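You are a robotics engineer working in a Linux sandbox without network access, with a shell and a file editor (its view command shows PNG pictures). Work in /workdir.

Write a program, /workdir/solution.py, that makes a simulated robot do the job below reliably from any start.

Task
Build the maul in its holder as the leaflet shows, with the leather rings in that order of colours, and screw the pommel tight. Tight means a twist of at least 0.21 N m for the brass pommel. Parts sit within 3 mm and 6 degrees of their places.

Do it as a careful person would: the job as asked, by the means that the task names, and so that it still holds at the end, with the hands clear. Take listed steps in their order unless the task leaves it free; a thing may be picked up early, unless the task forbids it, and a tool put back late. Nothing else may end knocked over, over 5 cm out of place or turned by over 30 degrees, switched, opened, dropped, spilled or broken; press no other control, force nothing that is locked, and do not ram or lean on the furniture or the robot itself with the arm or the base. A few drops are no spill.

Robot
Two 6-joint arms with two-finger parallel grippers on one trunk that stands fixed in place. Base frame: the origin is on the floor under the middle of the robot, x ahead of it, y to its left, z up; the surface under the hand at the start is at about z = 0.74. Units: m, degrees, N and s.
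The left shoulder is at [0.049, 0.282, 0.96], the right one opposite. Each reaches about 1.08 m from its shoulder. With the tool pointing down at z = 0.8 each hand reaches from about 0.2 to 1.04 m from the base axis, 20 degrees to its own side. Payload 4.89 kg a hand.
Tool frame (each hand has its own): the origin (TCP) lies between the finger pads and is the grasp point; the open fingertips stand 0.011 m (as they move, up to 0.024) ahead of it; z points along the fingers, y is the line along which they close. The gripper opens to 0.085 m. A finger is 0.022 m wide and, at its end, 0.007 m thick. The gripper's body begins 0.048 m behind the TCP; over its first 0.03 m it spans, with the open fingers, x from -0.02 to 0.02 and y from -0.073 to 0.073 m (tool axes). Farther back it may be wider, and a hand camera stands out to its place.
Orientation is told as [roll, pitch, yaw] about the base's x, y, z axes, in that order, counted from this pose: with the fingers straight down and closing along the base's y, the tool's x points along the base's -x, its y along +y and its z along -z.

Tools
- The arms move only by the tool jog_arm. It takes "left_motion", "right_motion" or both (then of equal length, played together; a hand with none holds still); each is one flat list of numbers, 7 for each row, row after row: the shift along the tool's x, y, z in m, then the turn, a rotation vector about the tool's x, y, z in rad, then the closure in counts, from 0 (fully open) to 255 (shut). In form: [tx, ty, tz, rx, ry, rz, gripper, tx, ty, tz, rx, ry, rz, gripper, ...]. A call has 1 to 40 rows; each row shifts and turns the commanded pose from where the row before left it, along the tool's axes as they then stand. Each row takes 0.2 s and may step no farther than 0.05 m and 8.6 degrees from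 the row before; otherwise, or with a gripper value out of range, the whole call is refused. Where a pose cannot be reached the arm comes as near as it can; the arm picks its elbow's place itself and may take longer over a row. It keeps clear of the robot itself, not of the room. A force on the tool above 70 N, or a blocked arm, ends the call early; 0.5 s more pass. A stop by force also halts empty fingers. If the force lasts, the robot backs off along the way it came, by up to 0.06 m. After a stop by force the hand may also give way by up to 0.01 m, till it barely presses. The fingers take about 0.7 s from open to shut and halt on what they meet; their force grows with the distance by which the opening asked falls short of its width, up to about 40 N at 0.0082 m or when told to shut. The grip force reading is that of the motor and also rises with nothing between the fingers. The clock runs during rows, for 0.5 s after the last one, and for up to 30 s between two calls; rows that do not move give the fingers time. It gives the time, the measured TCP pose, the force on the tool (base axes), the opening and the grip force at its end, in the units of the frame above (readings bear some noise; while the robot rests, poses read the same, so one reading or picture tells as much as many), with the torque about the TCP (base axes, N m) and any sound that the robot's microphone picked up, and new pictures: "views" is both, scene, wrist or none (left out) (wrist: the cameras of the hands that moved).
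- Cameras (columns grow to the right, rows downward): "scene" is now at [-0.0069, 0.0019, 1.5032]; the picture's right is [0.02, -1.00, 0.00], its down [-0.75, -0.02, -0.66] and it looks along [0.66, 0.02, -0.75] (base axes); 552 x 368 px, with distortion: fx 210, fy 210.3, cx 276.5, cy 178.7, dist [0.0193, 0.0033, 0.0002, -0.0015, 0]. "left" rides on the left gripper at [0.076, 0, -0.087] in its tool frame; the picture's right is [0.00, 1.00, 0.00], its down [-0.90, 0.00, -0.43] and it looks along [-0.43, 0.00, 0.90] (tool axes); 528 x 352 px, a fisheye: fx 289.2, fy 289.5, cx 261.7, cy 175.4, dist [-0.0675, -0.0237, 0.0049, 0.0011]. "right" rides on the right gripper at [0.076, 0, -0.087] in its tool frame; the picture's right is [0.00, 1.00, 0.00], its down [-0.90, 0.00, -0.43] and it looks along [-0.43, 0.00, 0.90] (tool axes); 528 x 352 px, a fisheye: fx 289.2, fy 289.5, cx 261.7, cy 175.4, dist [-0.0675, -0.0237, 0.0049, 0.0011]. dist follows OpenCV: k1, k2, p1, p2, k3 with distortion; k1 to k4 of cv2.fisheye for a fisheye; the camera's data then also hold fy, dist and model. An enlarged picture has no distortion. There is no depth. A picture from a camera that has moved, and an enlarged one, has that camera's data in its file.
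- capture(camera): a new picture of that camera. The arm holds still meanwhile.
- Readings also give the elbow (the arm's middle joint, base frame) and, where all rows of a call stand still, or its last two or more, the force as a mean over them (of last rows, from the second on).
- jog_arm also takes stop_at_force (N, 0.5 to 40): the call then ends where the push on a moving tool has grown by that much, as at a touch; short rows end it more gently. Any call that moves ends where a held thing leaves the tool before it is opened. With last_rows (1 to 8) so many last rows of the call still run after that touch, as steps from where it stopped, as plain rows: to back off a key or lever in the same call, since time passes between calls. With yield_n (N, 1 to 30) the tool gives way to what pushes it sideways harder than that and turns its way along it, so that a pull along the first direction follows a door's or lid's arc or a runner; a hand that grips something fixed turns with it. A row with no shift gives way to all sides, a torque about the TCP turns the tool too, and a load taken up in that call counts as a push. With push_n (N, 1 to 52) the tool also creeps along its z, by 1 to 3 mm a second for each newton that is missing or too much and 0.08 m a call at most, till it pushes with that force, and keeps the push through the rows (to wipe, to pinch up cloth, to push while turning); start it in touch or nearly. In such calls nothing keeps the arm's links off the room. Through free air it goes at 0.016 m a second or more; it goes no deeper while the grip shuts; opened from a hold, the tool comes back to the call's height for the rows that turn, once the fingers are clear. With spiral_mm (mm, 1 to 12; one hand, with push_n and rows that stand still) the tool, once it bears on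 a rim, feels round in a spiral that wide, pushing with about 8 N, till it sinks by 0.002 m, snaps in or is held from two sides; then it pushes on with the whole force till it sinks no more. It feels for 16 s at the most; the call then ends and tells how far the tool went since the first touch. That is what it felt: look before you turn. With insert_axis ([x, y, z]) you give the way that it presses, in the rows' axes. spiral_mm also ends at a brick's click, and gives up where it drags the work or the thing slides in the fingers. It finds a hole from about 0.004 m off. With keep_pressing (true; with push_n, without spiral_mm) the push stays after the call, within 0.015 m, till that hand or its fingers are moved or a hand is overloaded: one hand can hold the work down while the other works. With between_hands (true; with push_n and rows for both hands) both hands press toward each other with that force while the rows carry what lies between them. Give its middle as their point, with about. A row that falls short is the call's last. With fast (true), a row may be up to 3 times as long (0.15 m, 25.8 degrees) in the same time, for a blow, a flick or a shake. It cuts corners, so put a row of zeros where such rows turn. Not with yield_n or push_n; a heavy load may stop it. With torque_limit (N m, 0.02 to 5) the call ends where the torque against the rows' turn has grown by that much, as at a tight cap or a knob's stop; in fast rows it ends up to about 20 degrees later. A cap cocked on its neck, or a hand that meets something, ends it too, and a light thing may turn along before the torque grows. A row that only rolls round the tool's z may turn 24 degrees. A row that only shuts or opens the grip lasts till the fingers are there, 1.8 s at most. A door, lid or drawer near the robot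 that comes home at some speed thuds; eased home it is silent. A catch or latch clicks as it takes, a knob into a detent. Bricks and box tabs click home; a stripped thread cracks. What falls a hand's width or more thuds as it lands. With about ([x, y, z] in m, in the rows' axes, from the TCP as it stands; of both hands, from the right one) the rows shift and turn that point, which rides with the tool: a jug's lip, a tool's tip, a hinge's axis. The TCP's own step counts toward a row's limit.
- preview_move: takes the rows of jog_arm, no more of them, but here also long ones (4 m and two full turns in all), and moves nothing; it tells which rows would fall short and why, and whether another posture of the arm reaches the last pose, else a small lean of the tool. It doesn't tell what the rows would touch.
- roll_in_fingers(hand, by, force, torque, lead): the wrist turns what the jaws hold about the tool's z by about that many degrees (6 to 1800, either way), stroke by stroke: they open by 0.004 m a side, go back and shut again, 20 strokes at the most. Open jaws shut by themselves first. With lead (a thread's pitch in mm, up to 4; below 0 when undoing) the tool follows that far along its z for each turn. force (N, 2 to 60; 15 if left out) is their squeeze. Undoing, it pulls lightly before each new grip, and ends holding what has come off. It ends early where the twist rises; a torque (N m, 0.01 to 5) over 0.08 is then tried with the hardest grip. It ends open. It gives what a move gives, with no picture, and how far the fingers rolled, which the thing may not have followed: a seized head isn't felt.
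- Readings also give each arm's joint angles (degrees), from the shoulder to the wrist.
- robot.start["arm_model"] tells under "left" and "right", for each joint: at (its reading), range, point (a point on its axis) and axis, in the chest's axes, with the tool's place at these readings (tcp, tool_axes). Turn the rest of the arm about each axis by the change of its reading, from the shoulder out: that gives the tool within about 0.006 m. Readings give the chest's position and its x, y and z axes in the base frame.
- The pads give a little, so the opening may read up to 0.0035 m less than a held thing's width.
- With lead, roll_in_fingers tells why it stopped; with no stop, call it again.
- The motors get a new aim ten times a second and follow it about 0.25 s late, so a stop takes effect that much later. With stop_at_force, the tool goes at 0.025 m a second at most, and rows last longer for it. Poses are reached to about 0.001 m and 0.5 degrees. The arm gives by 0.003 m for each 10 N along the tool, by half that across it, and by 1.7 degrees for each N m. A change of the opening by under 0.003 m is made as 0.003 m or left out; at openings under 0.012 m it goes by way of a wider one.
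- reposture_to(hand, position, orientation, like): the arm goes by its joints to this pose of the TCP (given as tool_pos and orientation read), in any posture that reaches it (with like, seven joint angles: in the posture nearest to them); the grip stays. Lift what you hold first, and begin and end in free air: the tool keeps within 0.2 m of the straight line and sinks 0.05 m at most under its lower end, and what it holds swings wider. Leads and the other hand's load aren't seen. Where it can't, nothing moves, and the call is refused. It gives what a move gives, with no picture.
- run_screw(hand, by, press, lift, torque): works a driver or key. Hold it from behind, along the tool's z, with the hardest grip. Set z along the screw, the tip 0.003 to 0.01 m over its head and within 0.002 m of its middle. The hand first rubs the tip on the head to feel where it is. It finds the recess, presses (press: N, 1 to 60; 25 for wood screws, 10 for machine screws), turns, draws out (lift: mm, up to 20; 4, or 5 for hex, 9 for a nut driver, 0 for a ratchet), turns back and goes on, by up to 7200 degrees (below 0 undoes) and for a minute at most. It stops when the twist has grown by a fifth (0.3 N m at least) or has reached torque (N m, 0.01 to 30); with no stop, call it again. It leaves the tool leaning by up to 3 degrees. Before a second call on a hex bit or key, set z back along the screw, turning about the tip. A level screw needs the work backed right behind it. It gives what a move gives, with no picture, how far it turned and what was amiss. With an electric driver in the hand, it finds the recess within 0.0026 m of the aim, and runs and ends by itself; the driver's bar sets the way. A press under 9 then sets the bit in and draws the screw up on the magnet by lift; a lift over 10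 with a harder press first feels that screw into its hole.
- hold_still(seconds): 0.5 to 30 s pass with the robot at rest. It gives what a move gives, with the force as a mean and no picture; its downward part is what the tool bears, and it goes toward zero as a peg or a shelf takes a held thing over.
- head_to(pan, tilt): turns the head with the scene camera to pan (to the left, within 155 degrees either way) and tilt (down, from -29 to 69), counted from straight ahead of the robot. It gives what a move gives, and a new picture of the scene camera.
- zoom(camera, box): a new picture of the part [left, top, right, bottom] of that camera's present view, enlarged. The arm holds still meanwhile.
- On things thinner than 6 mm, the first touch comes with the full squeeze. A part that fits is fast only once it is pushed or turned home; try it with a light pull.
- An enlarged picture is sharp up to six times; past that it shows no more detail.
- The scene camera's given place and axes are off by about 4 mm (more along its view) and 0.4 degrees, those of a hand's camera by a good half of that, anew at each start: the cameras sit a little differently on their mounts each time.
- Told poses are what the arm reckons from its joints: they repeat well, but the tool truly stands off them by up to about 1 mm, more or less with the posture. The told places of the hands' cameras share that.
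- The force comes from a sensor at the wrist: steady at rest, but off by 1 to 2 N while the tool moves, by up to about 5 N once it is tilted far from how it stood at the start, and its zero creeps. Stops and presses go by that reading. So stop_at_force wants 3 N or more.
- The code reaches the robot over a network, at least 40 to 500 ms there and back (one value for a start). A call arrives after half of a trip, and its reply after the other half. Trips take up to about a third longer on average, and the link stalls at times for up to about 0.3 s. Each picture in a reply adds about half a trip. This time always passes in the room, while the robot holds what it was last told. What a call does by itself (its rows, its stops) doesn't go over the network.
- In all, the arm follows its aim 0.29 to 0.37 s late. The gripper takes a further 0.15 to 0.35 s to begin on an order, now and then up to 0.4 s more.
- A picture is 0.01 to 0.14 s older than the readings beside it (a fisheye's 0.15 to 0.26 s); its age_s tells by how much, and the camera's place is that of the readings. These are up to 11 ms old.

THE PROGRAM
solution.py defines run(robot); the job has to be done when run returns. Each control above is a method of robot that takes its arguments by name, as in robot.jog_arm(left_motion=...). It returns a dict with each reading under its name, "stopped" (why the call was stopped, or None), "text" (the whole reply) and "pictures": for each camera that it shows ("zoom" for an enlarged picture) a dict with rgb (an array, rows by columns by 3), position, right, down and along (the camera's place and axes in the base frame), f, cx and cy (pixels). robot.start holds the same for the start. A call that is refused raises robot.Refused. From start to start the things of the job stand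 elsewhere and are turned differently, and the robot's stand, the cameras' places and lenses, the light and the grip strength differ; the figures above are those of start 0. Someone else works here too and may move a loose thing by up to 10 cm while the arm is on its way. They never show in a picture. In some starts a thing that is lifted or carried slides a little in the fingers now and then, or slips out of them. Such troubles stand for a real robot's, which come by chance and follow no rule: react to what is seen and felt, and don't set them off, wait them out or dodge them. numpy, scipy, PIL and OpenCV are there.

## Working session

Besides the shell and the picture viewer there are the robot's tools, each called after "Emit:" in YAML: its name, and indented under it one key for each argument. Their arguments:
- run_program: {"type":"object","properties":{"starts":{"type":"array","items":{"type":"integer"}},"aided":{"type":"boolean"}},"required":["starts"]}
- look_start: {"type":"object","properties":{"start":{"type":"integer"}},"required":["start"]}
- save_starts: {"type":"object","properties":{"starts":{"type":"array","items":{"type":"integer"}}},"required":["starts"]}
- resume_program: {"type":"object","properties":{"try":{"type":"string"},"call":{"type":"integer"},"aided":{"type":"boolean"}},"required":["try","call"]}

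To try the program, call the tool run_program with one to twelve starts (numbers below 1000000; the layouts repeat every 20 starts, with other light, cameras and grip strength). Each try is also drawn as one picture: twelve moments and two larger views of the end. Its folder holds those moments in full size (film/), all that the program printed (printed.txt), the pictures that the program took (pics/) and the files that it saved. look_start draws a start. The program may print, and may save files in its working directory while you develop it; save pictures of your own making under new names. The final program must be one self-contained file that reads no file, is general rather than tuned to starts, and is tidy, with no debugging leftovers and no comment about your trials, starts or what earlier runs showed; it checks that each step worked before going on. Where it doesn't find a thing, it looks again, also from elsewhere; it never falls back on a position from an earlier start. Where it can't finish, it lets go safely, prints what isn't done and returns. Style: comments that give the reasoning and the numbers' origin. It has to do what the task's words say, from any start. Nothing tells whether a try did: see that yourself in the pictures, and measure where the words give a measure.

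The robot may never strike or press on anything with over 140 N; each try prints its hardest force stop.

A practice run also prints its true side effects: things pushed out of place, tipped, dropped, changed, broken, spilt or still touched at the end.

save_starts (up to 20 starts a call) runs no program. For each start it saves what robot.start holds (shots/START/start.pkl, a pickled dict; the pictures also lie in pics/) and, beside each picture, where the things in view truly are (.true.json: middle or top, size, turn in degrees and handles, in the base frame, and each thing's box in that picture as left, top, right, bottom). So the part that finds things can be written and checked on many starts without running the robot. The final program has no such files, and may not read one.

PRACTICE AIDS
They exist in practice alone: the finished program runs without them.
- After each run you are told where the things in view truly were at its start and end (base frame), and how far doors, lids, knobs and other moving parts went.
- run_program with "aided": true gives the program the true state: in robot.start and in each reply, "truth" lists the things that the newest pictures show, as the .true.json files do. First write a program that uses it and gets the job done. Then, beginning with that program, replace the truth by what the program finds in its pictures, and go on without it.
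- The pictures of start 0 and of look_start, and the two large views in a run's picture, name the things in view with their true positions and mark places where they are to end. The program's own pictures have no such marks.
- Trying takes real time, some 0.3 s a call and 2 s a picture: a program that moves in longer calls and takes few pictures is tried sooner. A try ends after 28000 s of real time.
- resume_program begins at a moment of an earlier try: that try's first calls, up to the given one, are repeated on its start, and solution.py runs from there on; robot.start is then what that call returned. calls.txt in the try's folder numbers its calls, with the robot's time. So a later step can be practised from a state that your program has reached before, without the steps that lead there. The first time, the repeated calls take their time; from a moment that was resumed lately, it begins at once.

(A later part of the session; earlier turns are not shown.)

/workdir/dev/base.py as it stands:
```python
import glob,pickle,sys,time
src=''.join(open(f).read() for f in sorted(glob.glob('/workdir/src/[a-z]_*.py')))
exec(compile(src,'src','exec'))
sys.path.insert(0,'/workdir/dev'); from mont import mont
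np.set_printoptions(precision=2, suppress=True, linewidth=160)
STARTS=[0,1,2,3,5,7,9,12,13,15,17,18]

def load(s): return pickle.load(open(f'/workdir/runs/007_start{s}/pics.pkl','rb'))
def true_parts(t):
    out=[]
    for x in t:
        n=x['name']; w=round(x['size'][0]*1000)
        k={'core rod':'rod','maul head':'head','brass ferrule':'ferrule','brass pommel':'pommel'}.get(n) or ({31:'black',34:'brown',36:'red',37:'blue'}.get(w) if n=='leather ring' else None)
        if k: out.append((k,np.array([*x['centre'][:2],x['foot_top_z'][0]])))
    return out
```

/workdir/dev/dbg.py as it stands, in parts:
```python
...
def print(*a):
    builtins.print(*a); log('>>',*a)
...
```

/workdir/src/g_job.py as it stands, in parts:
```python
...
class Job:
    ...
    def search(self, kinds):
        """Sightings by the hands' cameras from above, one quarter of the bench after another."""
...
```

Emit:
run_program:
  starts: [2,4,8,11,12,13,14,15]

```text
start 2: the program ran to its end; ended at 631 s after 255 calls; force stops 0; side effects: none; picture: runs/018_start2/film.png
truly, at the start (base frame, m): core rod middle [0.719, 0.164, 0.84], turned 60.0 degrees; maul head middle [0.459, 0.054, 0.771], turned -146.0 degrees; brass ferrule middle [0.364, -0.186, 0.746], turned 61.0 degrees; leather ring middle [0.604, 0.19, 0.745], turned 5.0 degrees; leather ring middle [0.429, 0.179, 0.745], turned -170.0 degrees; leather ring middle [0.637, -0.043, 0.745], turned 136.0 degrees; leather ring middle [0.72, 0.043, 0.745], turned -124.0 degrees; leather ring middle [0.449, -0.133, 0.745], turned 155.0 degrees; leather ring middle [0.561, 0.295, 0.745], turned -96.0 degrees; leather ring middle [0.564, -0.078, 0.745], turned 22.0 degrees; leather ring middle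 [0.55, -0.138, 0.745], turned -119.0 degrees; leather ring middle [0.557, -0.016, 0.745], turned 77.0 degrees; brass pommel middle [0.552, 0.198, 0.752], turned -86.0 degrees; pony jaw middle [0.508, -0.339, 0.831], turned -90.0 degrees; pony jaw middle [0.43, -0.339, 0.831], turned -90.0 degrees; silver concho middle [0.655, 0.382, 0.762], turned 90.0 degrees
truly, at the end (base frame, m): core rod middle [0.6, 0.08, 0.852], turned 88.0 degrees; maul head middle [0.6, 0.08, 0.796], turned -119.0 degrees; brass ferrule middle [0.6, 0.08, 0.833], turned 117.0 degrees; leather ring middle [0.6, 0.08, 0.932], turned 14.0 degrees; leather ring middle [0.6, 0.08, 0.855], turned -174.0 degrees; leather ring middle [0.6, 0.08, 0.921], turned 95.0 degrees; leather ring middle [0.6, 0.08, 0.899], turned -130.0 degrees; leather ring middle [0.6, 0.08, 0.888], turned 79.0 degrees; leather ring middle [0.6, 0.08, 0.877], turned -98.0 degrees; leather ring middle [0.6, 0.08, 0.866], turned 17.0 degrees; leather ring middle [0.6, 0.08, 0.91], turned -129.0 degrees; leather ring middle [0.6, 0.08, 0.844], turned -33.0 degrees; brass pommel middle [0.6, 0.08, 0.95], turned -97.0 degrees; pony jaw middle [0.508, -0.339, 0.831], turned -90.0 degrees; pony jaw middle [0.43, -0.339, 0.831], turned -90.0 degrees; stitching pony leaflet middle [0.699, -0.595, 0.873], turned -90.0 degrees
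Step 2, head: the left arm fell short: stopped in row 3 (left hand): the held thing left the tool; the commanded pose is now the measured one.
Step 8, blue ring: the left arm fell short: stopped in row 10 (left hand): the held thing left the tool; the commanded pose is now the measured one.
Step 13, pommel: the left arm fell short: stopped in row 3 (left hand): the held thing left the tool; the commanded pose is now the measured one.
The pommel took a twist of 0.30 N m.
The maul is built and its pommel is tight.

start 4: the program ran to its end; ended at 593 s after 245 calls; force stops 0; side effects: none; picture: runs/018_start4/film.png
truly, at the start (base frame, m): core rod middle [0.701, -0.247, 0.84], turned -74.0 degrees; maul head middle [0.77, 0.163, 0.771], turned -153.0 degrees; brass ferrule middle [0.455, -0.072, 0.746], turned 101.0 degrees; leather ring middle [0.437, 0.004, 0.745], turned 54.0 degrees; leather ring middle [0.671, 0.162, 0.745], turned 155.0 degrees; leather ring middle [0.657, 0.091, 0.745], turned 124.0 degrees; leather ring middle [0.587, 0.09, 0.745], turned 96.0 degrees; leather ring middle [0.611, -0.223, 0.745], turned -113.0 degrees; leather ring middle [0.569, -0.017, 0.745], turned -8.0 degrees; leather ring middle [0.418, 0.075, 0.745], turned 15.0 degrees; leather ring middle [0.576, -0.121, 0.745], turned 47.0 degrees; leather ring middle [0.526, 0.128, 0.745], turned 12.0 degrees; brass pommel middle [0.689, -0.162, 0.752], turned -75.0 degrees; silver concho middle [0.705, 0.282, 0.762], turned 90.0 degrees; pony jaw middle [0.558, -0.439, 0.831], turned -90.0 degrees; leather rosette middle [0.705, 0.344, 0.759], turned -90.0 degrees
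truly, at the end (base frame, m): core rod middle [0.65, -0.02, 0.852], turned -92.0 degrees; maul head middle [0.65, -0.019, 0.796], turned -170.0 degrees; brass ferrule middle [0.65, -0.02, 0.833], turned 113.0 degrees; leather ring middle [0.65, -0.02, 0.932], turned 52.0 degrees; leather ring middle [0.65, -0.019, 0.855], turned 136.0 degrees; leather ring middle [0.65, -0.019, 0.866], turned 150.0 degrees; leather ring middle [0.649, -0.02, 0.877], turned 91.0 degrees; leather ring middle [0.65, -0.02, 0.888], turned -28.0 degrees; leather ring middle [0.65, -0.02, 0.899], turned 31.0 degrees; leather ring middle [0.65, -0.02, 0.921], turned -37.0 degrees; leather ring middle [0.65, -0.02, 0.91], turned 41.0 degrees; leather ring middle [0.65, -0.02, 0.844], turned 9.0 degrees; brass pommel middle [0.65, -0.02, 0.95], turned 157.0 degrees; pony jaw middle [0.48, -0.439, 0.831], turned -90.0 degrees; pony jaw middle [0.558, -0.439, 0.831], turned -90.0 degrees; spacer block middle [0.402, -0.445, 0.793], turned -90.0 degrees
Step 11, brown ring: the brown ring is no longer where it was seen.
Step 13, pommel: the left arm fell short: stopped in row 13 (left hand): the held thing left the tool; the commanded pose is now the measured one.
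The pommel took a twist of 0.32 N m.
The maul is built and its pommel is tight.

start 8: the program ran to its end; ended at 558 s after 230 calls; force stops 0; side effects: none; picture: runs/018_start8/film.png
truly, at the start (base frame, m): core rod middle [0.635, -0.305, 0.84], turned 157.0 degrees; maul head middle [0.714, 0.178, 0.771], turned 76.0 degrees; brass ferrule middle [0.443, -0.157, 0.746], turned 178.0 degrees; leather ring middle [0.714, -0.163, 0.745], turned -97.0 degrees; leather ring middle [0.6, 0.136, 0.745], turned 168.0 degrees; leather ring middle [0.559, -0.307, 0.745], turned -178.0 degrees; leather ring middle [0.598, 0.217, 0.745], turned -125.0 degrees; leather ring middle [0.61, -0.14, 0.745], turned -80.0 degrees; leather ring middle [0.457, -0.035, 0.745], turned -76.0 degrees; leather ring middle [0.714, -0.026, 0.745], turned -173.0 degrees; leather ring middle [0.703, -0.308, 0.745], turned 17.0 degrees; leather ring middle [0.465, 0.187, 0.745], turned 50.0 degrees; brass pommel middle [0.38, -0.098, 0.752], turned 145.0 degrees; silver concho middle [0.655, 0.282, 0.762], turned 90.0 degrees; pony jaw middle [0.508, -0.439, 0.831], turned -90.0 degrees; leather rosette middle [0.655, 0.344, 0.759], turned -90.0 degrees
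truly, at the end (base frame, m): core rod middle [0.6, -0.02, 0.852], turned 148.0 degrees; maul head middle [0.6, -0.02, 0.796], turned 58.0 degrees; brass ferrule middle [0.6, -0.02, 0.833], turned 175.0 degrees; leather ring middle [0.6, -0.019, 0.932], turned -45.0 degrees; leather ring middle [0.6, -0.019, 0.855], turned -102.0 degrees; leather ring middle [0.6, -0.02, 0.866], turned 176.0 degrees; leather ring middle [0.6, -0.02, 0.877], turned -143.0 degrees; leather ring middle [0.6, -0.019, 0.888], turned -175.0 degrees; leather ring middle [0.6, -0.02, 0.899], turned -81.0 degrees; leather ring middle [0.6, -0.019, 0.91], turned -164.0 degrees; leather ring middle [0.6, -0.019, 0.921], turned 144.0 degrees; leather ring middle [0.6, -0.019, 0.844], turned 30.0 degrees; brass pommel middle [0.6, -0.02, 0.95], turned 129.0 degrees; pony jaw middle [0.508, -0.439, 0.831], turned -90.0 degrees; pony jaw middle [0.43, -0.439, 0.831], turned -90.0 degrees; spacer block middle [0.352, -0.445, 0.793], turned -90.0 degrees
Step 5, brown ring: the left arm fell short: stopped in row 10 (left hand): the held thing left the tool; the commanded pose is now the measured one.
The pommel took a twist of 0.34 N m.
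The maul is built and its pommel is tight.

start 11: the program ran to its end; ended at 695 s after 246 calls; force stops 0; side effects: none; picture: runs/018_start11/film.png
truly, at the start (base frame, m): core rod middle [0.662, 0.213, 0.84], turned -94.0 degrees; maul head middle [0.705, -0.073, 0.771], turned 116.0 degrees; brass ferrule middle [0.607, -0.133, 0.746], turned 119.0 degrees; leather ring middle [0.463, -0.219, 0.745], turned -94.0 degrees; leather ring middle [0.54, -0.104, 0.745], turned -129.0 degrees; leather ring middle [0.509, 0.035, 0.745], turned -178.0 degrees; leather ring middle [0.726, 0.25, 0.745], turned -112.0 degrees; leather ring middle [0.577, -0.042, 0.745], turned 177.0 degrees; leather ring middle [0.427, 0.202, 0.745], turned 21.0 degrees; leather ring middle [0.774, 0.121, 0.745], turned 157.0 degrees; leather ring middle [0.421, -0.164, 0.745], turned 73.0 degrees; leather ring middle [0.578, 0.299, 0.745], turned -178.0 degrees; brass pommel middle [0.787, 0.012, 0.752], turned 3.0 degrees; pony jaw middle [0.558, -0.339, 0.831], turned -90.0 degrees; pony jaw middle [0.48, -0.339, 0.831], turned -90.0 degrees; silver concho middle [0.705, 0.382, 0.762], turned 90.0 degrees
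truly, at the end (base frame, m): core rod middle [0.65, 0.08, 0.852], turned -92.0 degrees; maul head middle [0.65, 0.08, 0.796], turned 147.0 degrees; brass ferrule middle [0.65, 0.08, 0.833], turned 116.0 degrees; leather ring middle [0.65, 0.08, 0.932], turned -92.0 degrees; leather ring middle [0.65, 0.079, 0.921], turned -140.0 degrees; leather ring middle [0.65, 0.08, 0.91], turned 171.0 degrees; leather ring middle [0.65, 0.08, 0.877], turned -120.0 degrees; leather ring middle [0.65, 0.08, 0.888], turned 169.0 degrees; leather ring middle [0.65, 0.08, 0.899], turned 12.0 degrees; leather ring middle [0.65, 0.08, 0.855], turned 151.0 degrees; leather ring middle [0.65, 0.08, 0.866], turned 96.0 degrees; leather ring middle [0.65, 0.08, 0.844], turned -167.0 degrees; brass pommel middle [0.65, 0.08, 0.95], turned -47.0 degrees; pony jaw middle [0.558, -0.339, 0.831], turned -90.0 degrees; pony jaw middle [0.48, -0.339, 0.831], turned -90.0 degrees; spacer block middle [0.402, -0.345, 0.793], turned -90.0 degrees
Step 2, head: the head is no longer where it was seen.
Step 2, head: the left arm fell short: stopped in row 6 (left hand): the held thing left the tool; the commanded pose is now the measured one.
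The pommel took a twist of 0.40 N m.
The maul is built and its pommel is tight.

start 12: the program ran to its end; ended at 580 s after 221 calls; force stops 0; side effects: none; picture: runs/018_start12/film.png
truly, at the start (base frame, m): core rod middle [0.435, -0.149, 0.84], turned -125.0 degrees; maul head middle [0.514, 0.37, 0.771], turned -75.0 degrees; brass ferrule middle [0.572, -0.113, 0.746], turned 161.0 degrees; leather ring middle [0.724, -0.034, 0.745], turned 114.0 degrees; leather ring middle [0.444, 0.051, 0.745], turned 33.0 degrees; leather ring middle [0.445, 0.149, 0.745], turned -98.0 degrees; leather ring middle [0.513, 0.07, 0.745], turned -38.0 degrees; leather ring middle [0.63, -0.005, 0.745], turned 87.0 degrees; leather ring middle [0.501, 0.213, 0.745], turned 40.0 degrees; leather ring middle [0.369, 0.004, 0.745], turned -61.0 degrees; leather ring middle [0.59, 0.269, 0.745], turned -44.0 degrees; leather ring middle [0.672, 0.367, 0.745], turned -126.0 degrees; brass pommel middle [0.717, 0.182, 0.752], turned -111.0 degrees; pony jaw middle [0.508, -0.289, 0.831], turned -90.0 degrees; pony jaw middle [0.43, -0.289, 0.831], turned -90.0 degrees; silver concho middle [0.655, 0.432, 0.762], turned 90.0 degrees
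truly, at the end (base frame, m): core rod middle [0.6, 0.13, 0.852], turned -92.0 degrees; maul head middle [0.6, 0.13, 0.796], turned -79.0 degrees; brass ferrule middle [0.6, 0.131, 0.833], turned 157.0 degrees; leather ring middle [0.6, 0.13, 0.932], turned 174.0 degrees; leather ring middle [0.6, 0.13, 0.91], turned 19.0 degrees; leather ring middle [0.6, 0.13, 0.866], turned -106.0 degrees; leather ring middle [0.6, 0.13, 0.899], turned -49.0 degrees; leather ring middle [0.601, 0.13, 0.888], turned 77.0 degrees; leather ring middle [0.6, 0.13, 0.877], turned 31.0 degrees; leather ring middle [0.6, 0.13, 0.921], turned -75.0 degrees; leather ring middle [0.6, 0.13, 0.855], turned -51.0 degrees; leather ring middle [0.6, 0.13, 0.844], turned 123.0 degrees; brass pommel middle [0.6, 0.13, 0.95], turned -167.0 degrees; pony jaw middle [0.508, -0.289, 0.831], turned -90.0 degrees; pony jaw middle [0.43, -0.289, 0.831], turned -90.0 degrees; stitching pony leaflet middle [0.699, -0.545, 0.873], turned -90.0 degrees
The pommel took a twist of 0.34 N m.
The maul is built and its pommel is tight.

start 13: the program ran to its end; ended at 561 s after 226 calls; force stops 0; side effects: none; picture: runs/018_start13/film.png
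truly, at the start (base frame, m): core rod middle [0.454, -0.12, 0.84], turned -109.0 degrees; maul head middle [0.707, 0.236, 0.771], turned -30.0 degrees; brass ferrule middle [0.852, -0.123, 0.746], turned 79.0 degrees; leather ring middle [0.471, -0.21, 0.745], turned 156.0 degrees; leather ring middle [0.528, -0.083, 0.745], turned 60.0 degrees; leather ring middle [0.74, -0.01, 0.745], turned 46.0 degrees; leather ring middle [0.424, 0.154, 0.745], turned -87.0 degrees; leather ring middle [0.738, 0.152, 0.745], turned 17.0 degrees; leather ring middle [0.481, 0.059, 0.745], turned 160.0 degrees; leather ring middle [0.737, -0.175, 0.745], turned 130.0 degrees; leather ring middle [0.525, 0.158, 0.745], turned -125.0 degrees; leather ring middle [0.605, 0.243, 0.745], turned 68.0 degrees; brass pommel middle [0.679, -0.096, 0.752], turned -53.0 degrees; pony jaw middle [0.558, -0.339, 0.831], turned -90.0 degrees; pony jaw middle [0.48, -0.339, 0.831], turned -90.0 degrees; spacer block middle [0.402, -0.345, 0.793], turned -90.0 degrees
truly, at the end (base frame, m): core rod middle [0.65, 0.08, 0.852], turned -92.0 degrees; maul head middle [0.65, 0.08, 0.796], turned -33.0 degrees; brass ferrule middle [0.65, 0.081, 0.833], turned 78.0 degrees; leather ring middle [0.65, 0.08, 0.932], turned 142.0 degrees; leather ring middle [0.65, 0.08, 0.866], turned 53.0 degrees; leather ring middle [0.65, 0.08, 0.91], turned 64.0 degrees; leather ring middle [0.65, 0.081, 0.877], turned -98.0 degrees; leather ring middle [0.649, 0.08, 0.888], turned 82.0 degrees; leather ring middle [0.65, 0.08, 0.899], turned 149.0 degrees; leather ring middle [0.65, 0.08, 0.921], turned 117.0 degrees; leather ring middle [0.65, 0.08, 0.855], turned -131.0 degrees; leather ring middle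 [0.65, 0.08, 0.844], turned 63.0 degrees; brass pommel middle [0.65, 0.08, 0.95], turned -91.0 degrees; pony jaw middle [0.558, -0.339, 0.831], turned -90.0 degrees; pony jaw middle [0.48, -0.339, 0.831], turned -90.0 degrees; spacer block middle [0.402, -0.345, 0.793], turned -90.0 degrees
Step 6, brown ring: the left arm fell short: stopped in row 5 (left hand): the held thing left the tool; the commanded pose is now the measured one.
The pommel took a twist of 0.39 N m.
The maul is built and its pommel is tight.

start 14: the program ran to its end; ended at 579 s after 252 calls; force stops 0; side effects: none; picture: runs/018_start14/film.png
truly, at the start (base frame, m): core rod middle [0.727, 0.113, 0.84], turned 156.0 degrees; maul head middle [0.713, 0.269, 0.771], turned -58.0 degrees; brass ferrule middle [0.552, -0.09, 0.746], turned -152.0 degrees; leather ring middle [0.58, 0.313, 0.745], turned -66.0 degrees; leather ring middle [0.441, 0.302, 0.745], turned 89.0 degrees; leather ring middle [0.501, 0.085, 0.745], turned 159.0 degrees; leather ring middle [0.574, 0.031, 0.745], turned -172.0 degrees; leather ring middle [0.477, -0.024, 0.745], turned -108.0 degrees; leather ring middle [0.497, 0.297, 0.745], turned 78.0 degrees; leather ring middle [0.545, -0.187, 0.745], turned 110.0 degrees; leather ring middle [0.42, 0.042, 0.745], turned 144.0 degrees; leather ring middle [0.419, 0.194, 0.745], turned -55.0 degrees; brass pommel middle [0.63, -0.04, 0.752], turned -146.0 degrees; pony jaw middle [0.508, -0.289, 0.831], turned -90.0 degrees; silver concho middle [0.655, 0.432, 0.762], turned 90.0 degrees; leather rosette middle [0.655, 0.494, 0.759], turned -90.0 degrees
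truly, at the end (base frame, m): core rod middle [0.6, 0.13, 0.852], turned 148.0 degrees; maul head middle [0.601, 0.13, 0.796], turned -32.0 degrees; brass ferrule middle [0.6, 0.13, 0.833], turned -156.0 degrees; leather ring middle [0.6, 0.13, 0.844], turned -71.0 degrees; leather ring middle [0.6, 0.13, 0.866], turned 85.0 degrees; leather ring middle [0.6, 0.13, 0.91], turned 101.0 degrees; leather ring middle [0.6, 0.13, 0.899], turned 146.0 degrees; leather ring middle [0.6, 0.13, 0.888], turned -123.0 degrees; leather ring middle [0.6, 0.13, 0.877], turned 75.0 degrees; leather ring middle [0.6, 0.13, 0.921], turned 170.0 degrees; leather ring middle [0.6, 0.13, 0.855], turned 139.0 degrees; leather ring middle [0.6, 0.13, 0.932], turned -72.0 degrees; brass pommel middle [0.6, 0.13, 0.95], turned 174.0 degrees; pony jaw middle [0.508, -0.289, 0.831], turned -90.0 degrees; pony jaw middle [0.43, -0.289, 0.831], turned -90.0 degrees; stitching pony leaflet middle [0.699, -0.545, 0.873], turned -90.0 degrees
Step 2, head: the left arm fell short: stopped in row 3 (left hand): the held thing left the tool; the commanded pose is now the measured one.
Step 6, brown ring: the brown ring is no longer where it was seen.
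The pommel took a twist of 0.29 N m.
The maul is built and its pommel is tight.

start 15: the program ran to its end; ended at 507 s after 209 calls; force stops 0; side effects: none; picture: runs/018_start15/film.png
truly, at the start (base frame, m): core rod middle [0.521, -0.052, 0.84], turned -8.0 degrees; maul head middle [0.758, 0.213, 0.771], turned 79.0 degrees; brass ferrule middle [0.587, -0.254, 0.746], turned 155.0 degrees; leather ring middle [0.394, -0.061, 0.745], turned 54.0 degrees; leather ring middle [0.438, 0.182, 0.745], turned 21.0 degrees; leather ring middle [0.681, 0.026, 0.745], turned -40.0 degrees; leather ring middle [0.548, 0.104, 0.745], turned -67.0 degrees; leather ring middle [0.518, -0.285, 0.745], turned 24.0 degrees; leather ring middle [0.632, 0.126, 0.745], turned 174.0 degrees; leather ring middle [0.644, -0.135, 0.745], turned -167.0 degrees; leather ring middle [0.467, -0.168, 0.745], turned 53.0 degrees; leather ring middle [0.49, 0.038, 0.745], turned 122.0 degrees; brass pommel middle [0.57, -0.164, 0.752], turned -141.0 degrees; pony jaw middle [0.508, -0.439, 0.831], turned -90.0 degrees; silver concho middle [0.655, 0.282, 0.762], turned 90.0 degrees; pony jaw middle [0.43, -0.439, 0.831], turned -90.0 degrees
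truly, at the end (base frame, m): core rod middle [0.6, -0.02, 0.852], turned -32.0 degrees; maul head middle [0.6, -0.02, 0.796], turned 31.0 degrees; brass ferrule middle [0.6, -0.02, 0.833], turned -89.0 degrees; leather ring middle [0.6, -0.02, 0.844], turned 52.0 degrees; leather ring middle [0.599, -0.02, 0.855], turned 19.0 degrees; leather ring middle [0.6, -0.02, 0.921], turned -41.0 degrees; leather ring middle [0.6, -0.02, 0.899], turned -73.0 degrees; leather ring middle [0.599, -0.02, 0.888], turned 19.0 degrees; leather ring middle [0.6, -0.02, 0.877], turned 170.0 degrees; leather ring middle [0.6, -0.02, 0.91], turned 170.0 degrees; leather ring middle [0.6, -0.02, 0.866], turned 110.0 degrees; leather ring middle [0.6, -0.02, 0.932], turned 112.0 degrees; brass pommel middle [0.6, -0.02, 0.95], turned -164.0 degrees; pony jaw middle [0.508, -0.439, 0.831], turned -90.0 degrees; pony jaw middle [0.43, -0.439, 0.831], turned -90.0 degrees; spacer block middle [0.352, -0.445, 0.793], turned -90.0 degrees
The pommel took a twist of 0.32 N m.
The maul is built and its pommel is tight.
```

```bash
cd /workdir; for s in 2 4 8 11 13 14; do echo == $s; grep -B4 -A0 "left the tool" runs/018_start$s/log.txt | grep "^#" | cut -c1-175 | sed 's/T \[[^]]*\]//; s/stopped in //' ; done
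```

```text
== 2
#36 76.5 jog_ l [455.   56.6 792.9] [0.1, -36.0, -45.1] F [1.2, -1.3, 2.4]  w 0.0684 0.0 {'stop_at_force': 6.0}  
#38 79.3 jog_ l [454.9  56.6 792.9] [0.1, -36.0, -45.1] F [1.15, -1.5, 2.78]  w 0.0528 29.3   
#39 80.5 jog_ l [454.7  56.5 832.8] [0.1, -36.0, -45.1] F [0.9, -1.6, 1.7]  w 0.0429 0.0  row 3 (left hand): the held thing left the tool 
#122 305.4 jog_ l [ 442.3 -127.9  767.2] [0.1, -35.9, -45.3] F [1.02, -0.76, 3.0]  w 0.0363 29.2   
#123 306.8 jog_ l [ 442.2 -127.7  807.8] [0.1, -35.9, -45.3] F [1.1, -1.1, 1.7]  w 0.0363 29.2   
#124 309.3 jog_ l [515.5  -5.2 926.8] [0.1, -36.1, -45.2] F [1.4, -1.6, 2.3]  w 0.0284 0.1  row 10 (left hand): the held thing left the tool 
#193 482.5 jog_ l [550.6 197.4 767.7] [-0.1, -0.1, -45.0] F [0.0, 0.0, 1.5]  w 0.0455 0.1 {'stop_at_force': 6.0}  
#195 484.7 jog_ l [551.4 197.1 767.9] [-0.1, -0.1, -45.0] F [-0.12, -0.11, 1.42]  w 0.0308 29.7   
#196 486.0 jog_ l [551.4 197.  808.1] [-0.1, -0.1, -45.0] F [0.2, -0.1, 1.0]  w 0.0205 0.0  row 3 (left hand): the held thing left the tool 
== 4
#177 417.0 jog_ l [ 688.5 -162.1  767.2] [-0.1, 0.0, -45.0] F [-0.11, 0.17, 0.37]  w 0.0316 31.8   
#178 418.4 jog_ l [ 688.4 -162.1  807.1] [-0.1, 0.0, -45.0] F [-0.3, 0.0, -1.6]  w 0.0316 32.1   
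#179 421.6 jog_ l [ 648.2  -59.2 1014.6] [-0.3, -0.2, -45.0] F [0.1, -0.1, 0.2]  w 0.0232 0.0  row 13 (left hand): the held thing left the tool 
== 8
#72 167.2 jog_ l [596.1 139.3 767.2] [-0.1, -35.8, -45.0] F [0.51, 2.25, 1.63]  w 0.034 31.8   
#73 168.5 jog_ l [596.  139.2 807.4] [-0.1, -35.8, -45.0] F [0.5, 2.5, 0.5]  w 0.034 32.6   
#74 171.1 jog_ l [ 600.2   77.9 1015.5] [0.0, -35.7, -44.9] F [0.9, 2.7, 1.7]  w 0.0256 0.1  row 10 (left hand): the held thing left the tool 
== 11
#50 139.4 jog_ l [647.2 -26.9 793.1] [-0.3, -35.9, -14.9] F [-1.49, 2.13, -0.05]  w 0.054 28.7   
#51 141.0 jog_ l [647.5 -27.1 832.6] [0.0, -35.9, -14.8] F [-1.4, 2.4, -1.3]  w 0.054 28.2   
#52 142.8 jog_ l [647.1 -27.2 982.6] [0.0, -35.9, -14.8] F [-1.5, 2.1, -0.1]  w 0.0452 0.2  row 6 (left hand): the held thing left the tool [
== 13
#85 198.9 jog_ l [523.  -78.8 767.6] [-0.4, -35.9, -44.9] F [0.5, -1.3, 1.7]  w 0.0326 44.0   
#86 200.3 jog_ l [522.9 -78.8 807.7] [-0.4, -35.9, -44.9] F [0.7, -1.5, 0.8]  w 0.0326 43.9   
#87 201.9 jog_ l [562.5  -5.4 837.9] [-0.1, -36.2, -44.8] F [0.5, -1.1, 1.2]  w 0.0248 0.0  row 5 (left hand): the held thing left the tool 
== 14
#40 64.9 jog_ l [709.3 271.9 792.5] [-0.2, -35.8, -45.0] F [-1.5, -1.5, 1.5]  w 0.0684 0.0 {'stop_at_force': 6.0}  
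#42 67.3 jog_ l [709.2 271.9 792.6] [0.0, -35.8, -45.1] F [-1.45, -1.64, 1.43]  w 0.0533 26.8   
#43 68.5 jog_ l [709.  271.8 832.8] [0.1, -35.9, -45.1] F [-1.4, -1.3, 1.0]  w 0.0452 0.2  row 3 (left hand): the held thing left the tool 
```

```bash
cd /workdir; cat dev/slides.py; python3 dev/slides.py 018_start2 018_start4 018_start8 018_start11 018_start12 018_start13 018_start14 018_start15 2>&1 | cut -c1-200 | head -60
```

```text
import sys,glob,re,numpy as np
for f in sorted(sum([glob.glob(f'/workdir/runs/{p}*/log.txt') for p in sys.argv[1:]],[])):
    stage=''; out=[]
    for l in open(f):
        if l.startswith('--'): stage=l.split()[1]; first=True
        m=re.match(r'\s+fit(\d+) (\w+) sup (\S+) at \[(.*?)\] d \[(.*?)\] rot \[(.*?)\]',l)
        if m and stage in('thread','set_rod') and m[2]!='other' and first:
            first=False; d=np.array(m[5].split(),float); r=np.array(m[6].split(),float)
            if abs(d[2])>1.8 or np.hypot(*r[:2])>1.5 or float(m[3])<0.7: out.append(f'{m[1]}{m[2]} s{m[3]} d{d.round(1)} r{r.round(1)}')
        if 'left the tool' in l and l[0]=='#' or 'heard' in l: out.append(l.split()[0]+' '+l[-70:].strip())
    print(f.split('/')[-2],out)
018_start11 ["#52 ed in row 6 (left hand): the held thing left the tool ['heard: thud']"]
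018_start12 []
018_start13 ['#87 0248 0.0  stopped in row 5 (left hand): the held thing left the tool']
018_start14 ['018rod s0.80 d[ -2.2   0.1 -31.5] r[-0. -0. -0.]', '#43 0452 0.2  stopped in row 3 (left hand): the held thing left the tool']
018_start15 ['083black s0.90 d[-1.  -0.6  3.2] r[-0.6 -0.6 -0. ]']
018_start2 ['#39 0429 0.0  stopped in row 3 (left hand): the held thing left the tool', '#124 284 0.1  stopped in row 10 (left hand): the held thing left the tool', '#196 0205 0.0  stopped in row 3 (l
018_start4 ["#179 d in row 13 (left hand): the held thing left the tool ['heard: thud']"]
018_start8 ["#74 d in row 10 (left hand): the held thing left the tool ['heard: thud']", '049brown s0.97 d[-2.1  1.4 -2.6] r[-1.6 -1.5 -0. ]']
```

```bash
cd /workdir; cat runs/018_start11/log.txt | cut -c1-170 | sed 's/T \[[^]]*\]//; s/stopped in //' | sed -n '/^#52 /,/take ferrule/p' | awk '!/fit/ || $4>0.55' | head -70
```

```text
#52 142.8 jog_ l [647.1 -27.2 982.6] [0.0, -35.9, -14.8] F [-1.5, 2.1, -0.1]  w 0.0452 0.2  row 6 (left hand): the held thing left the t
>> Step 2, head: the left arm fell short: row 6 (left hand): the held thing left the tool; the commanded pose is now the measured one.
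#53 145.2 jog_ l [ 647.4  -27.3 1036.5] [0.0, -35.9, -14.8] F [-1.0, 2.2, -0.3]  w 0.068 0.1   
-- survey
#54 149.0 jog_ l [ 519.6  439.8 1120.1] [-0.1, 0.0, -0.1] F [0.2, 0.0, -0.3]  w 0.068 0.0   
   seen blue(575,-43)0.94 head(670,-16)0.96 brown(538,-107)0.90 brown(419,-168)0.89 ferrule(606,-136)0.97 ferrule(896,-69)0.81 ferrule(896,-69)0.81 pommel(892,-69)1.00 po
   seen red(723,252)0.95 red(421,201)0.92 head(670,-16)0.98 brown(773,122)0.94 brown(506,34)0.86 ferrule(661,81)0.72 pommel(787,13)1.00 pommel(706,416)0.76 pommel(707,374
-- take head
#58 160.0 jog_ r [663.3 -16.1 876.5] [-0.3, -35.8, 0.4] F [0.48, -0.67, -0.85]  w 0.068 0.0   
   fit181 head sup 0.75 at [673.03 -14.76 739.47] d [ 3.05  1.25 -0.53] rot [0. 0. 0.]
#60 165.6 jog_ r [667.9 -15.1 792.4] [-0.3, -35.8, 0.3] F [0.4, -0.4, -0.4]  w 0.068 0.0 {'stop_at_force': 6.0}  
   fit182 head sup 0.94 at [672.63 -14.86 740.22] d [ 0.07 -0.12  0.22] rot [0. 0. 0.]
#62 168.9 jog_ r [667.9 -15.  792.6] [-0.3, -35.8, 0.4] F [0.51, -0.42, -0.39]  w 0.0532 34.7   
#63 170.4 jog_ r [667.4 -15.4 832.6] [-0.3, -35.7, 0.4] F [0.2, -0.8, -2.5]  w 0.0532 34.1   
-- thread right
#64 175.5 jog_ r [ 644.1   76.  1040. ] [-0.1, -36.2, 45.0] F [0.95, -0.7, -2.1]  w 0.0532 34.9   
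#65 179.1 jog_ l [563.2 165.3 981. ] [0.3, -36.1, -45.1] F [-1.7, 3.3, 0.0]  w 0.0752 0.1   
   fit183 head sup 0.85 at [647.96  78.05 985.93] d [ 0.06 -1.8  -1.21] rot [-0.25  0.25 -0.  ]
   fit184 other sup 0.92 at [653.49  76.06 948.67] d [ 5.25 -4.01 -2.33] rot [0. 0. 0.]
   fit185 head sup 0.91 at [647.64  79.01 987.19] d [0.62 0.03 1.26] rot [0. 0. 0.]
   fit186 other sup 0.93 at [650.5   79.7  951.21] d [ 2.26 -0.37  0.21] rot [0. 0. 0.]
#68 192.4 jog_ r [647.2  76.2 818. ] [-0.2, -36.2, 45.1] F [0.7, 0.0, 0.1]  w 0.0532 34.9 {'stop_at_force': 5.0} row 20 (right hand): FORCE 
#69 195.9 jog_ r [563.4  -5.3 980.4] [-0.1, -36.2, 45.0] F [0.7, -0.8, -0.6]  w 0.0676 0.1   
-- take ferrule
```

View /workdir/runs/018_start11/film.png

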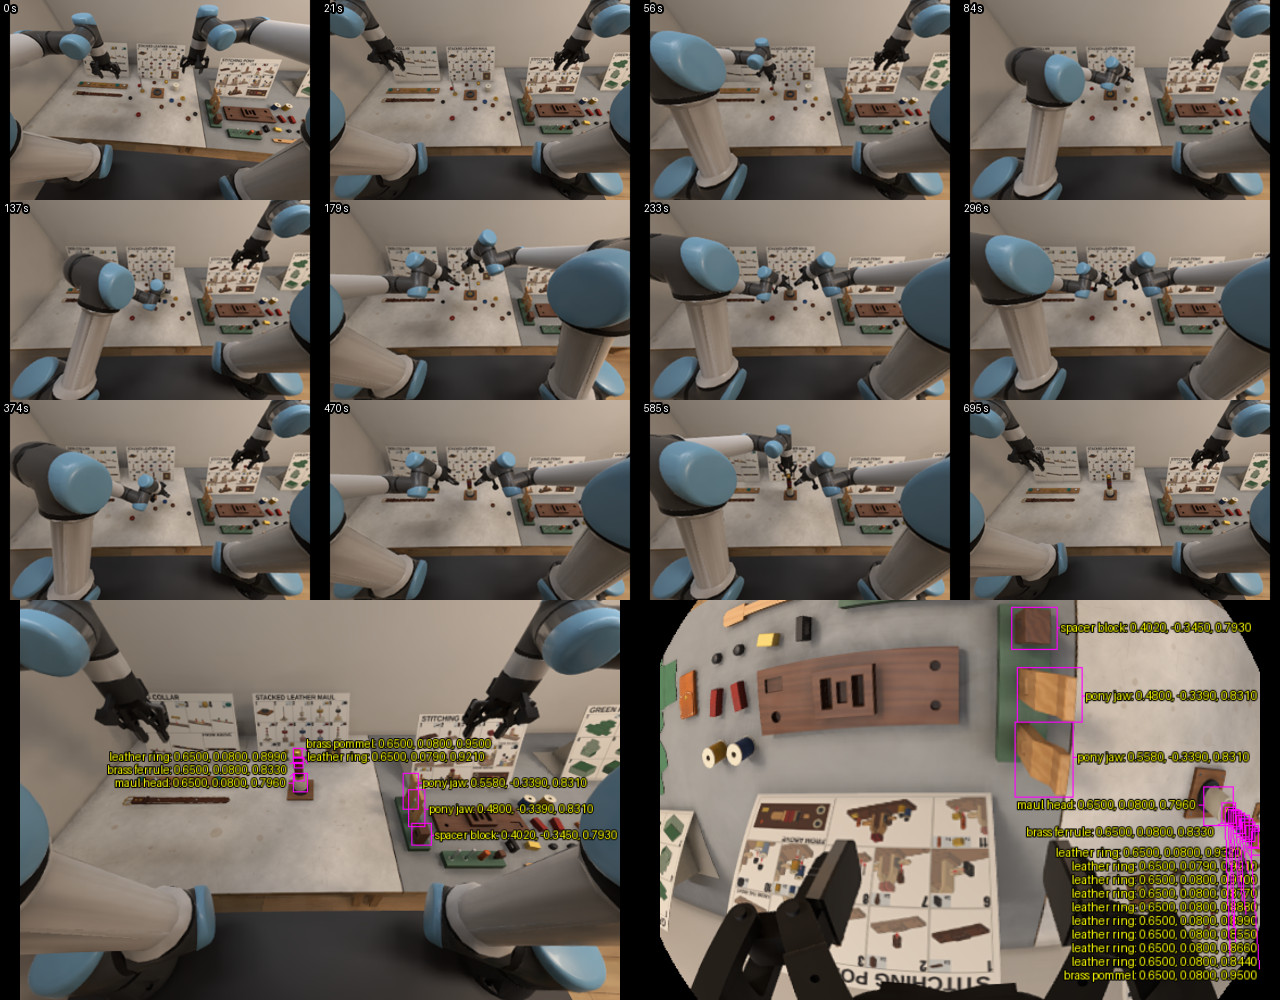

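```bash
cd /workdir; cat > dev/l1.py <<'E'
exec(open('/workdir/dev/base.py').read())
d=load(0); print(d.keys()); st=pickle.load(open('/workdir/shots/0/start.pkl','rb')); print(st.keys()); print(st['text'][:300])
for k,v in d.items():
    if isinstance(v,dict) and 'rgb' in v: print(k,v['rgb'].shape,round(v['f']))
print([ (x['name'],x['centre']) for x in d['truth'] if 'leaf' in x['name']])
E
python3 dev/l1.py; ls shots shots/0 pics
```

```text
dict_keys(['scene', 'truth', 'wide', 't0', 't1', 't2', 't3', 'leaflet'])
dict_keys(['stopped', 'text', 'time_s', 'left_tool_pos', 'left_orientation', 'left_wrist_force', 'left_ft_torque', 'left_grip_width', 'left_finger_force', 'left_joint angles', 'left_elbow', 'right_tool_pos', 'right_orientation', 'right_wrist_force', 'right_ft_torque', 'right_grip_width', 'right_finger_force', 'right_joint angles', 'right_elbow', 'chest position', 'chest axes', 'head pan, tilt', 'pictures', 'arm_model'])
time_s: 0.0
left_tool_pos: [0.5524, 0.2456, 1.0203]
left_orientation: [-0.1, -0.1, 0.2]
left_wrist_force: [0.0, 0.0, 0.0]
left_ft_torque: [0.0, 0.0, 0.0]
left_grip_width: 0.0851
left_finger_force: 0.0
left_joint angles: [4.6, 4.3, 0.0, 103.7, 108.2, 89.9, 4.8]
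left_elbow: [0.091, 0.41, 1.384]
right_
scene (368, 552, 3) 210
wide (372, 552, 3) 367
t0 (372, 552, 3) 926
t1 (372, 552, 3) 923
t2 (372, 552, 3) 927
t3 (372, 552, 3) 923
leaflet (372, 552, 3) 842
[]
pics:
m0.png
m12.png
m16.png
m4.png
m8.png
mall.png
v.png
v2.png

shots:
0
1
10
11
12
13
14
15
16
17
18
19
2
3
4
5
6
7
8
9

shots/0:
pics
start.pkl
```

```bash
cd /workdir; cat > dev/l1.py <<'E'
exec(open('/workdir/dev/base.py').read())
t=[cv2.resize(load(s)['leaflet']['rgb'][...,::-1],None,fx=1.1,fy=1.1,interpolation=cv2.INTER_CUBIC) for s in (1,3,7,9,13,18)]
t=[x[:400,:600] for x in t]
cv2.imwrite('/workdir/pics/v.png',np.vstack([np.hstack(t[:3]),np.hstack(t[3:])]))
E
python3 dev/l1.py
```

```text
(no output)
```

View /workdir/pics/v.png

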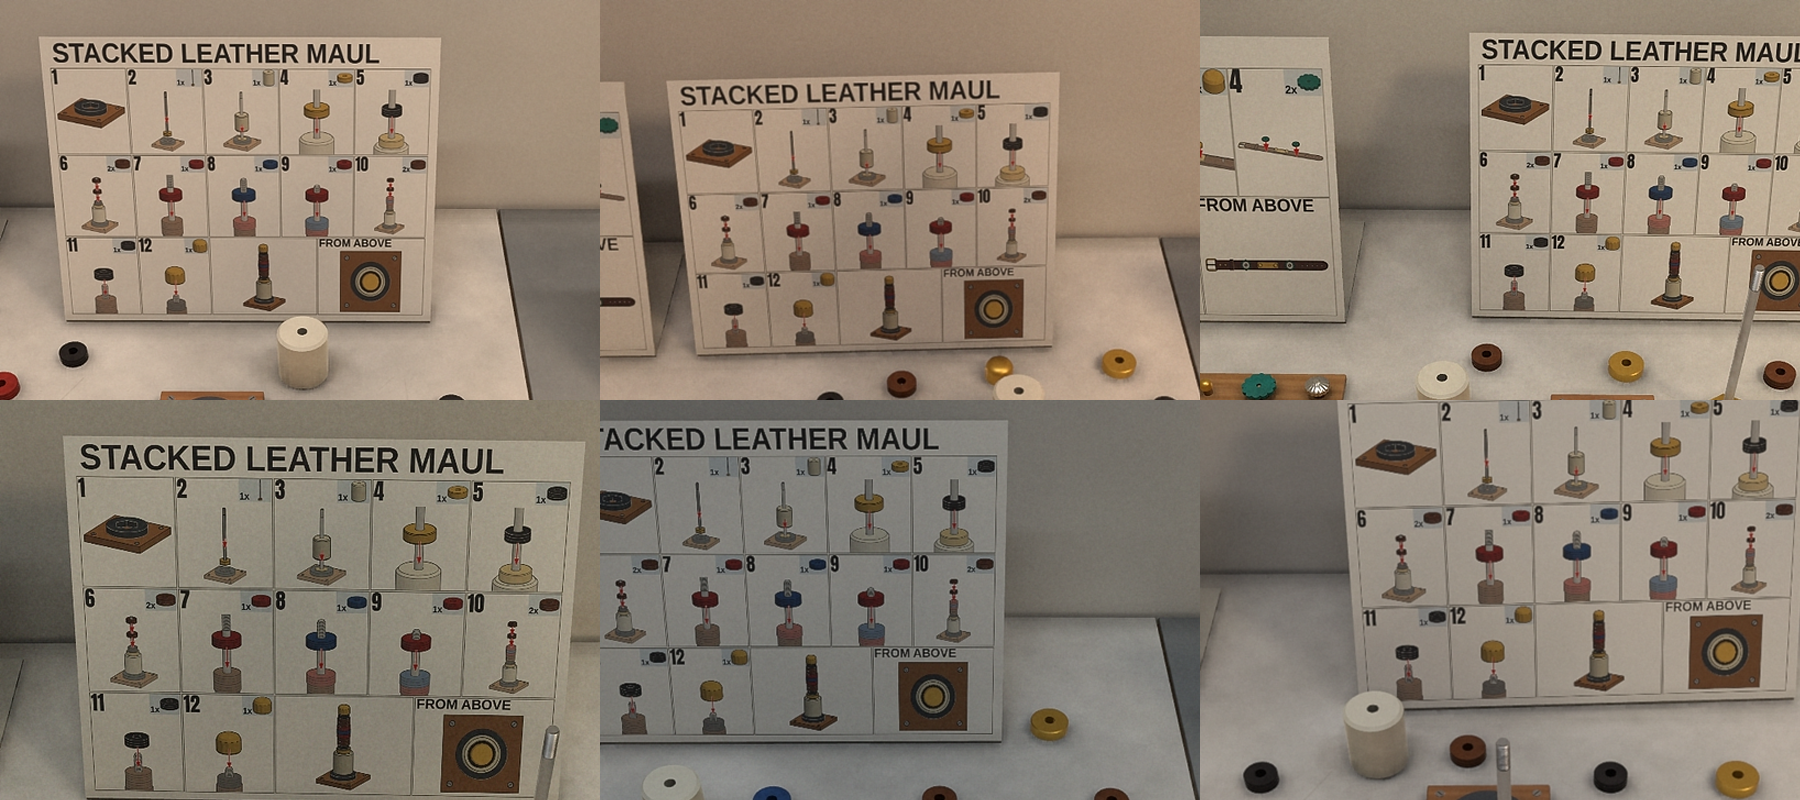

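```bash
cd /workdir; for s in 2 4 8 11 12 13 14 15; do echo -n "$s: "; sed -n '/-- tighten/,/took a twist/p' runs/018_start$s/log.txt | grep "^#" | python3 -c "
import sys,re
o=[]
for l in sys.stdin:
    t=re.search(r'T \[(.*?)\] w (\S+) (\S+)',l); y=re.search(r'\] \[(.*?)\] F',l)[1].split(',')[2]
    o.append(f\"{t[1].split(',')[2].strip()}({float(t[2])*1000:.1f},{float(t[3]):.0f})\")
print(' '.join(o))"; grep -B3 -e "-- tighten" runs/018_start$s/log.txt | grep "^#" | cut -c1-200 | tail -1;  done; tail -8 runs/018_start14/calls.txt | cut -c1-150
```

```text
2: -0.01(40.0,0) -0.02(31.7,26) 0.06(31.7,26) 0.14(31.7,26) 0.15(31.7,26) 0.14(31.7,26) 0.13(31.7,26) 0.12(31.7,26) 0.12(31.2,26) 0.04(30.8,25) 0.1(30.4,30) 0.21(30.4,29) 0.24(30.4,30) 0.29(30.4,30)
#236 603.3 jog_ l [599.4  79.4 964.7] [-0.2, 0.1, 95.8] F [-0.7, 0.8, 1.2] T [-0.02, -0.07, -0.16] w 0.0304 23.0 {'torque_limit': 0.1} stopped in row 3 (left hand): the torque grew by the amount asked
4: 0.03(40.3,0) 0.02(31.3,27) 0.08(31.3,27) 0.2(31.3,27) 0.23(31.3,27) 0.24(31.3,27) 0.29(31.3,28) 0.28(31.6,28) 0.21(31.6,28) 0.2(31.6,28) 0.14(31.3,27) 0.07(31.3,26) 0.04(30.4,31) 0.35(30.4,31)
#226 564.2 jog_ r [650.1 -20.1 964.2] [0.2, -0.1, -135.7] F [0.6, 1.0, 0.1] T [-0.07, 0.09, -0.02] w 0.0304 18.5 {'torque_limit': 0.1} stopped in row 16 (right hand): the torque grew by the amount ask
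8: 0.02(39.9,0) 0.02(31.3,28) 0.06(31.3,28) 0.17(31.3,28) 0.2(31.3,28) 0.26(31.3,28) 0.27(31.3,29) 0.23(31.5,28) 0.2(31.5,29) 0.16(31.5,29) 0.14(31.3,28) 0.04(30.9,27) 0.14(30.4,32) 0.36(30.4,33)
#211 528.3 jog_ r [601.7 -19.  964.4] [0.0, -0.1, -134.1] F [-0.1, 0.4, -0.3] T [-0.02, 0.06, -0.14] w 0.0304 19.4 {'torque_limit': 0.1} stopped in row 16 (right hand): the torque grew by the amount a
11: 0.0(40.4,0) -0.01(31.6,30) 0.06(31.6,30) 0.07(31.6,30) 0.08(31.6,31) 0.08(31.6,30) 0.1(31.6,30) 0.13(31.6,30) 0.14(31.6,30) 0.12(31.6,30) 0.09(31.2,30) 0.03(31.2,30) -0.01(30.4,35) 0.17(30.4,34) 0.24(30.4,34) 0.25(30.4,34) 0.4(30.4,34)
#224 658.3 jog_ l [649.4  80.2 964.8] [0.0, -0.1, 99.8] F [0.2, 0.2, 0.1] T [-0.1, 0.01, -0.12] w 0.0304 18.1 {'torque_limit': 0.1} stopped in row 4 (left hand): the torque grew by the amount asked 
12: 0.02(40.0,0) 0.01(31.7,38) 0.08(31.7,37) 0.09(31.7,38) 0.09(31.7,38) 0.18(31.7,38) 0.13(31.7,38) 0.16(31.7,38) 0.18(31.7,38) 0.22(31.7,38) 0.25(31.7,37) 0.27(31.7,38) 0.24(31.7,38) 0.2(31.7,38) 0.18(31.2,37) 0.11(30.7,36) 0.18(30.4,43) 0.36(30.4,44)
#198 543.9 jog_ l [600.1 130.9 964.3] [0.1, 0.3, 102.4] F [0.8, 0.2, 0.6] T [-0.06, 0.02, -0.08] w 0.0304 21.7 {'torque_limit': 0.1} stopped in row 4 (left hand): the torque grew by the amount asked 
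13: 0.03(40.8,0) 0.03(31.3,40) 0.07(31.3,39) 0.13(31.3,40) 0.13(31.3,40) 0.16(31.3,40) 0.16(31.3,40) 0.2(31.3,40) 0.19(31.3,40) 0.22(31.3,40) 0.3(31.3,41) 0.42(31.3,40)
#209 534.3 jog_ r [650.3  80.6 965.1] [0.0, 0.0, -132.7] F [-0.2, -0.8, -0.3] T [0.07, 0.05, -0.01] w 0.0313 26.2 {'torque_limit': 0.1} stopped in row 16 (right hand): the torque grew by the amount as
14: 0.02(40.3,0) 0.0(30.4,26) 0.07(30.4,27) 0.08(30.4,28) 0.1(30.4,27) 0.12(30.4,27) 0.18(30.4,27) 0.22(30.4,27) 0.28(30.4,27) 0.28(30.4,27) 0.31(30.7,27) 0.31(30.7,26) 0.27(31.2,27) 0.22(31.2,27) 0.15(31.7,27) 0.16(31.7,27) 0.11(31.2,26) 0.02(31.2,26) 0.05(30.4,26) 0.31(30.7,26) 0.29(31.2,27) 0.16(31.2,27) 0.23(31.7,27) 0.19(31.7,27) 0.14(31.7,27)
#222 537.0 jog_ r [599.8 129.6 964.6] [0.2, -0.1, -129.3] F [-0.1, 0.1, -1.0] T [0.0, 0.03, -0.03] w 0.0304 15.9 {'torque_limit': 0.1} stopped in row 16 (right hand): the torque grew by the amount ask
15: -0.02(40.0,0) 0.0(31.3,23) 0.13(31.3,23) 0.16(31.3,23) 0.13(31.5,24) 0.12(31.5,24) 0.09(31.5,24) 0.1(31.3,23) 0.01(30.8,22) 0.13(30.4,21) 0.19(30.4,21) 0.3(30.4,20)
#192 480.6 jog_ r [600.3 -20.1 964.7] [0.0, -0.1, -138.7] F [-0.5, 0.3, -0.7] T [-0.09, -0.03, -0.04] w 0.0313 18.1 {'torque_limit': 0.1} stopped in row 16 (right hand): the torque grew by the amount 
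245 566.7 s jog_arm
246 567.8 s jog_arm
247 568.9 s jog_arm
248 569.9 s jog_arm
249 572.0 s jog_arm
250 572.1 s zoom
251 574.7 s jog_arm
252 578.6 s jog_arm
```

```bash
cd /workdir; grep -n "took a twist" -B2 -A2 runs/018_start14/log.txt | cut -c1-150;  grep -n "took a twist" -B1 runs/018_start15/log.txt | cut -c1-150; cat > solution.py <<'E'
import numpy as np
def run(robot):
    h='right'
    def jog(rows):
        r=robot.jog_arm(**{h+'_motion':[float(v) for row in rows for v in row]}); return r
    z=[0]*6
    r=jog([z+[135]]*4); print('open',r[h+'_ft_torque'][2],r[h+'_grip_width'])
    r=jog([z+[255]]*4); print('shut',r[h+'_ft_torque'][2],r[h+'_grip_width'],r[h+'_finger_force'])
    o=[]
    for k in range(30):
        r=jog([[0,0,0,0,0,-np.radians(3),255],z+[255]]); o.append(f"{r[h+'_ft_torque'][2]:.2f}({r[h+'_grip_width']*1000:.1f})")
    print(' '.join(o))
    jog([z+[100]]*3+[[0,0,-0.03,0,0,0,100]]*3)
E
```

```text
343-#247 568.9 jog_ r [599.8 129.8 964.9] [0.0, -0.1, -6.9] F [-0.3, -0.3, -0.7] T [-0.01, -0.02, 0.19] w 0.0317 26.6   
344-#248 569.9 jog_ r [599.8 129.7 964.9] [0.0, -0.1, -11.0] F [-0.3, -0.6, -0.9] T [0.05, -0.03, 0.14] w 0.0317 26.8   
345:>> The pommel took a twist of 0.29 N m.
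346-#249 572.0 jog_ r [ 600.   129.7 1006.8] [0.0, -0.1, -11.5] F [-0.1, -0.8, -1.2] T [0.11, 0.02, 0.02] w 0.046 0.0   
347--- is_on_rod left
270-#205 497.7 jog_ r [600.2 -19.8 964.8] [0.0, -0.2, 30.7] F [0.1, 0.1, -0.6] T [-0.05, 0.0, 0.3] w 0.0304 20.4   
271:>> The pommel took a twist of 0.32 N m.
```

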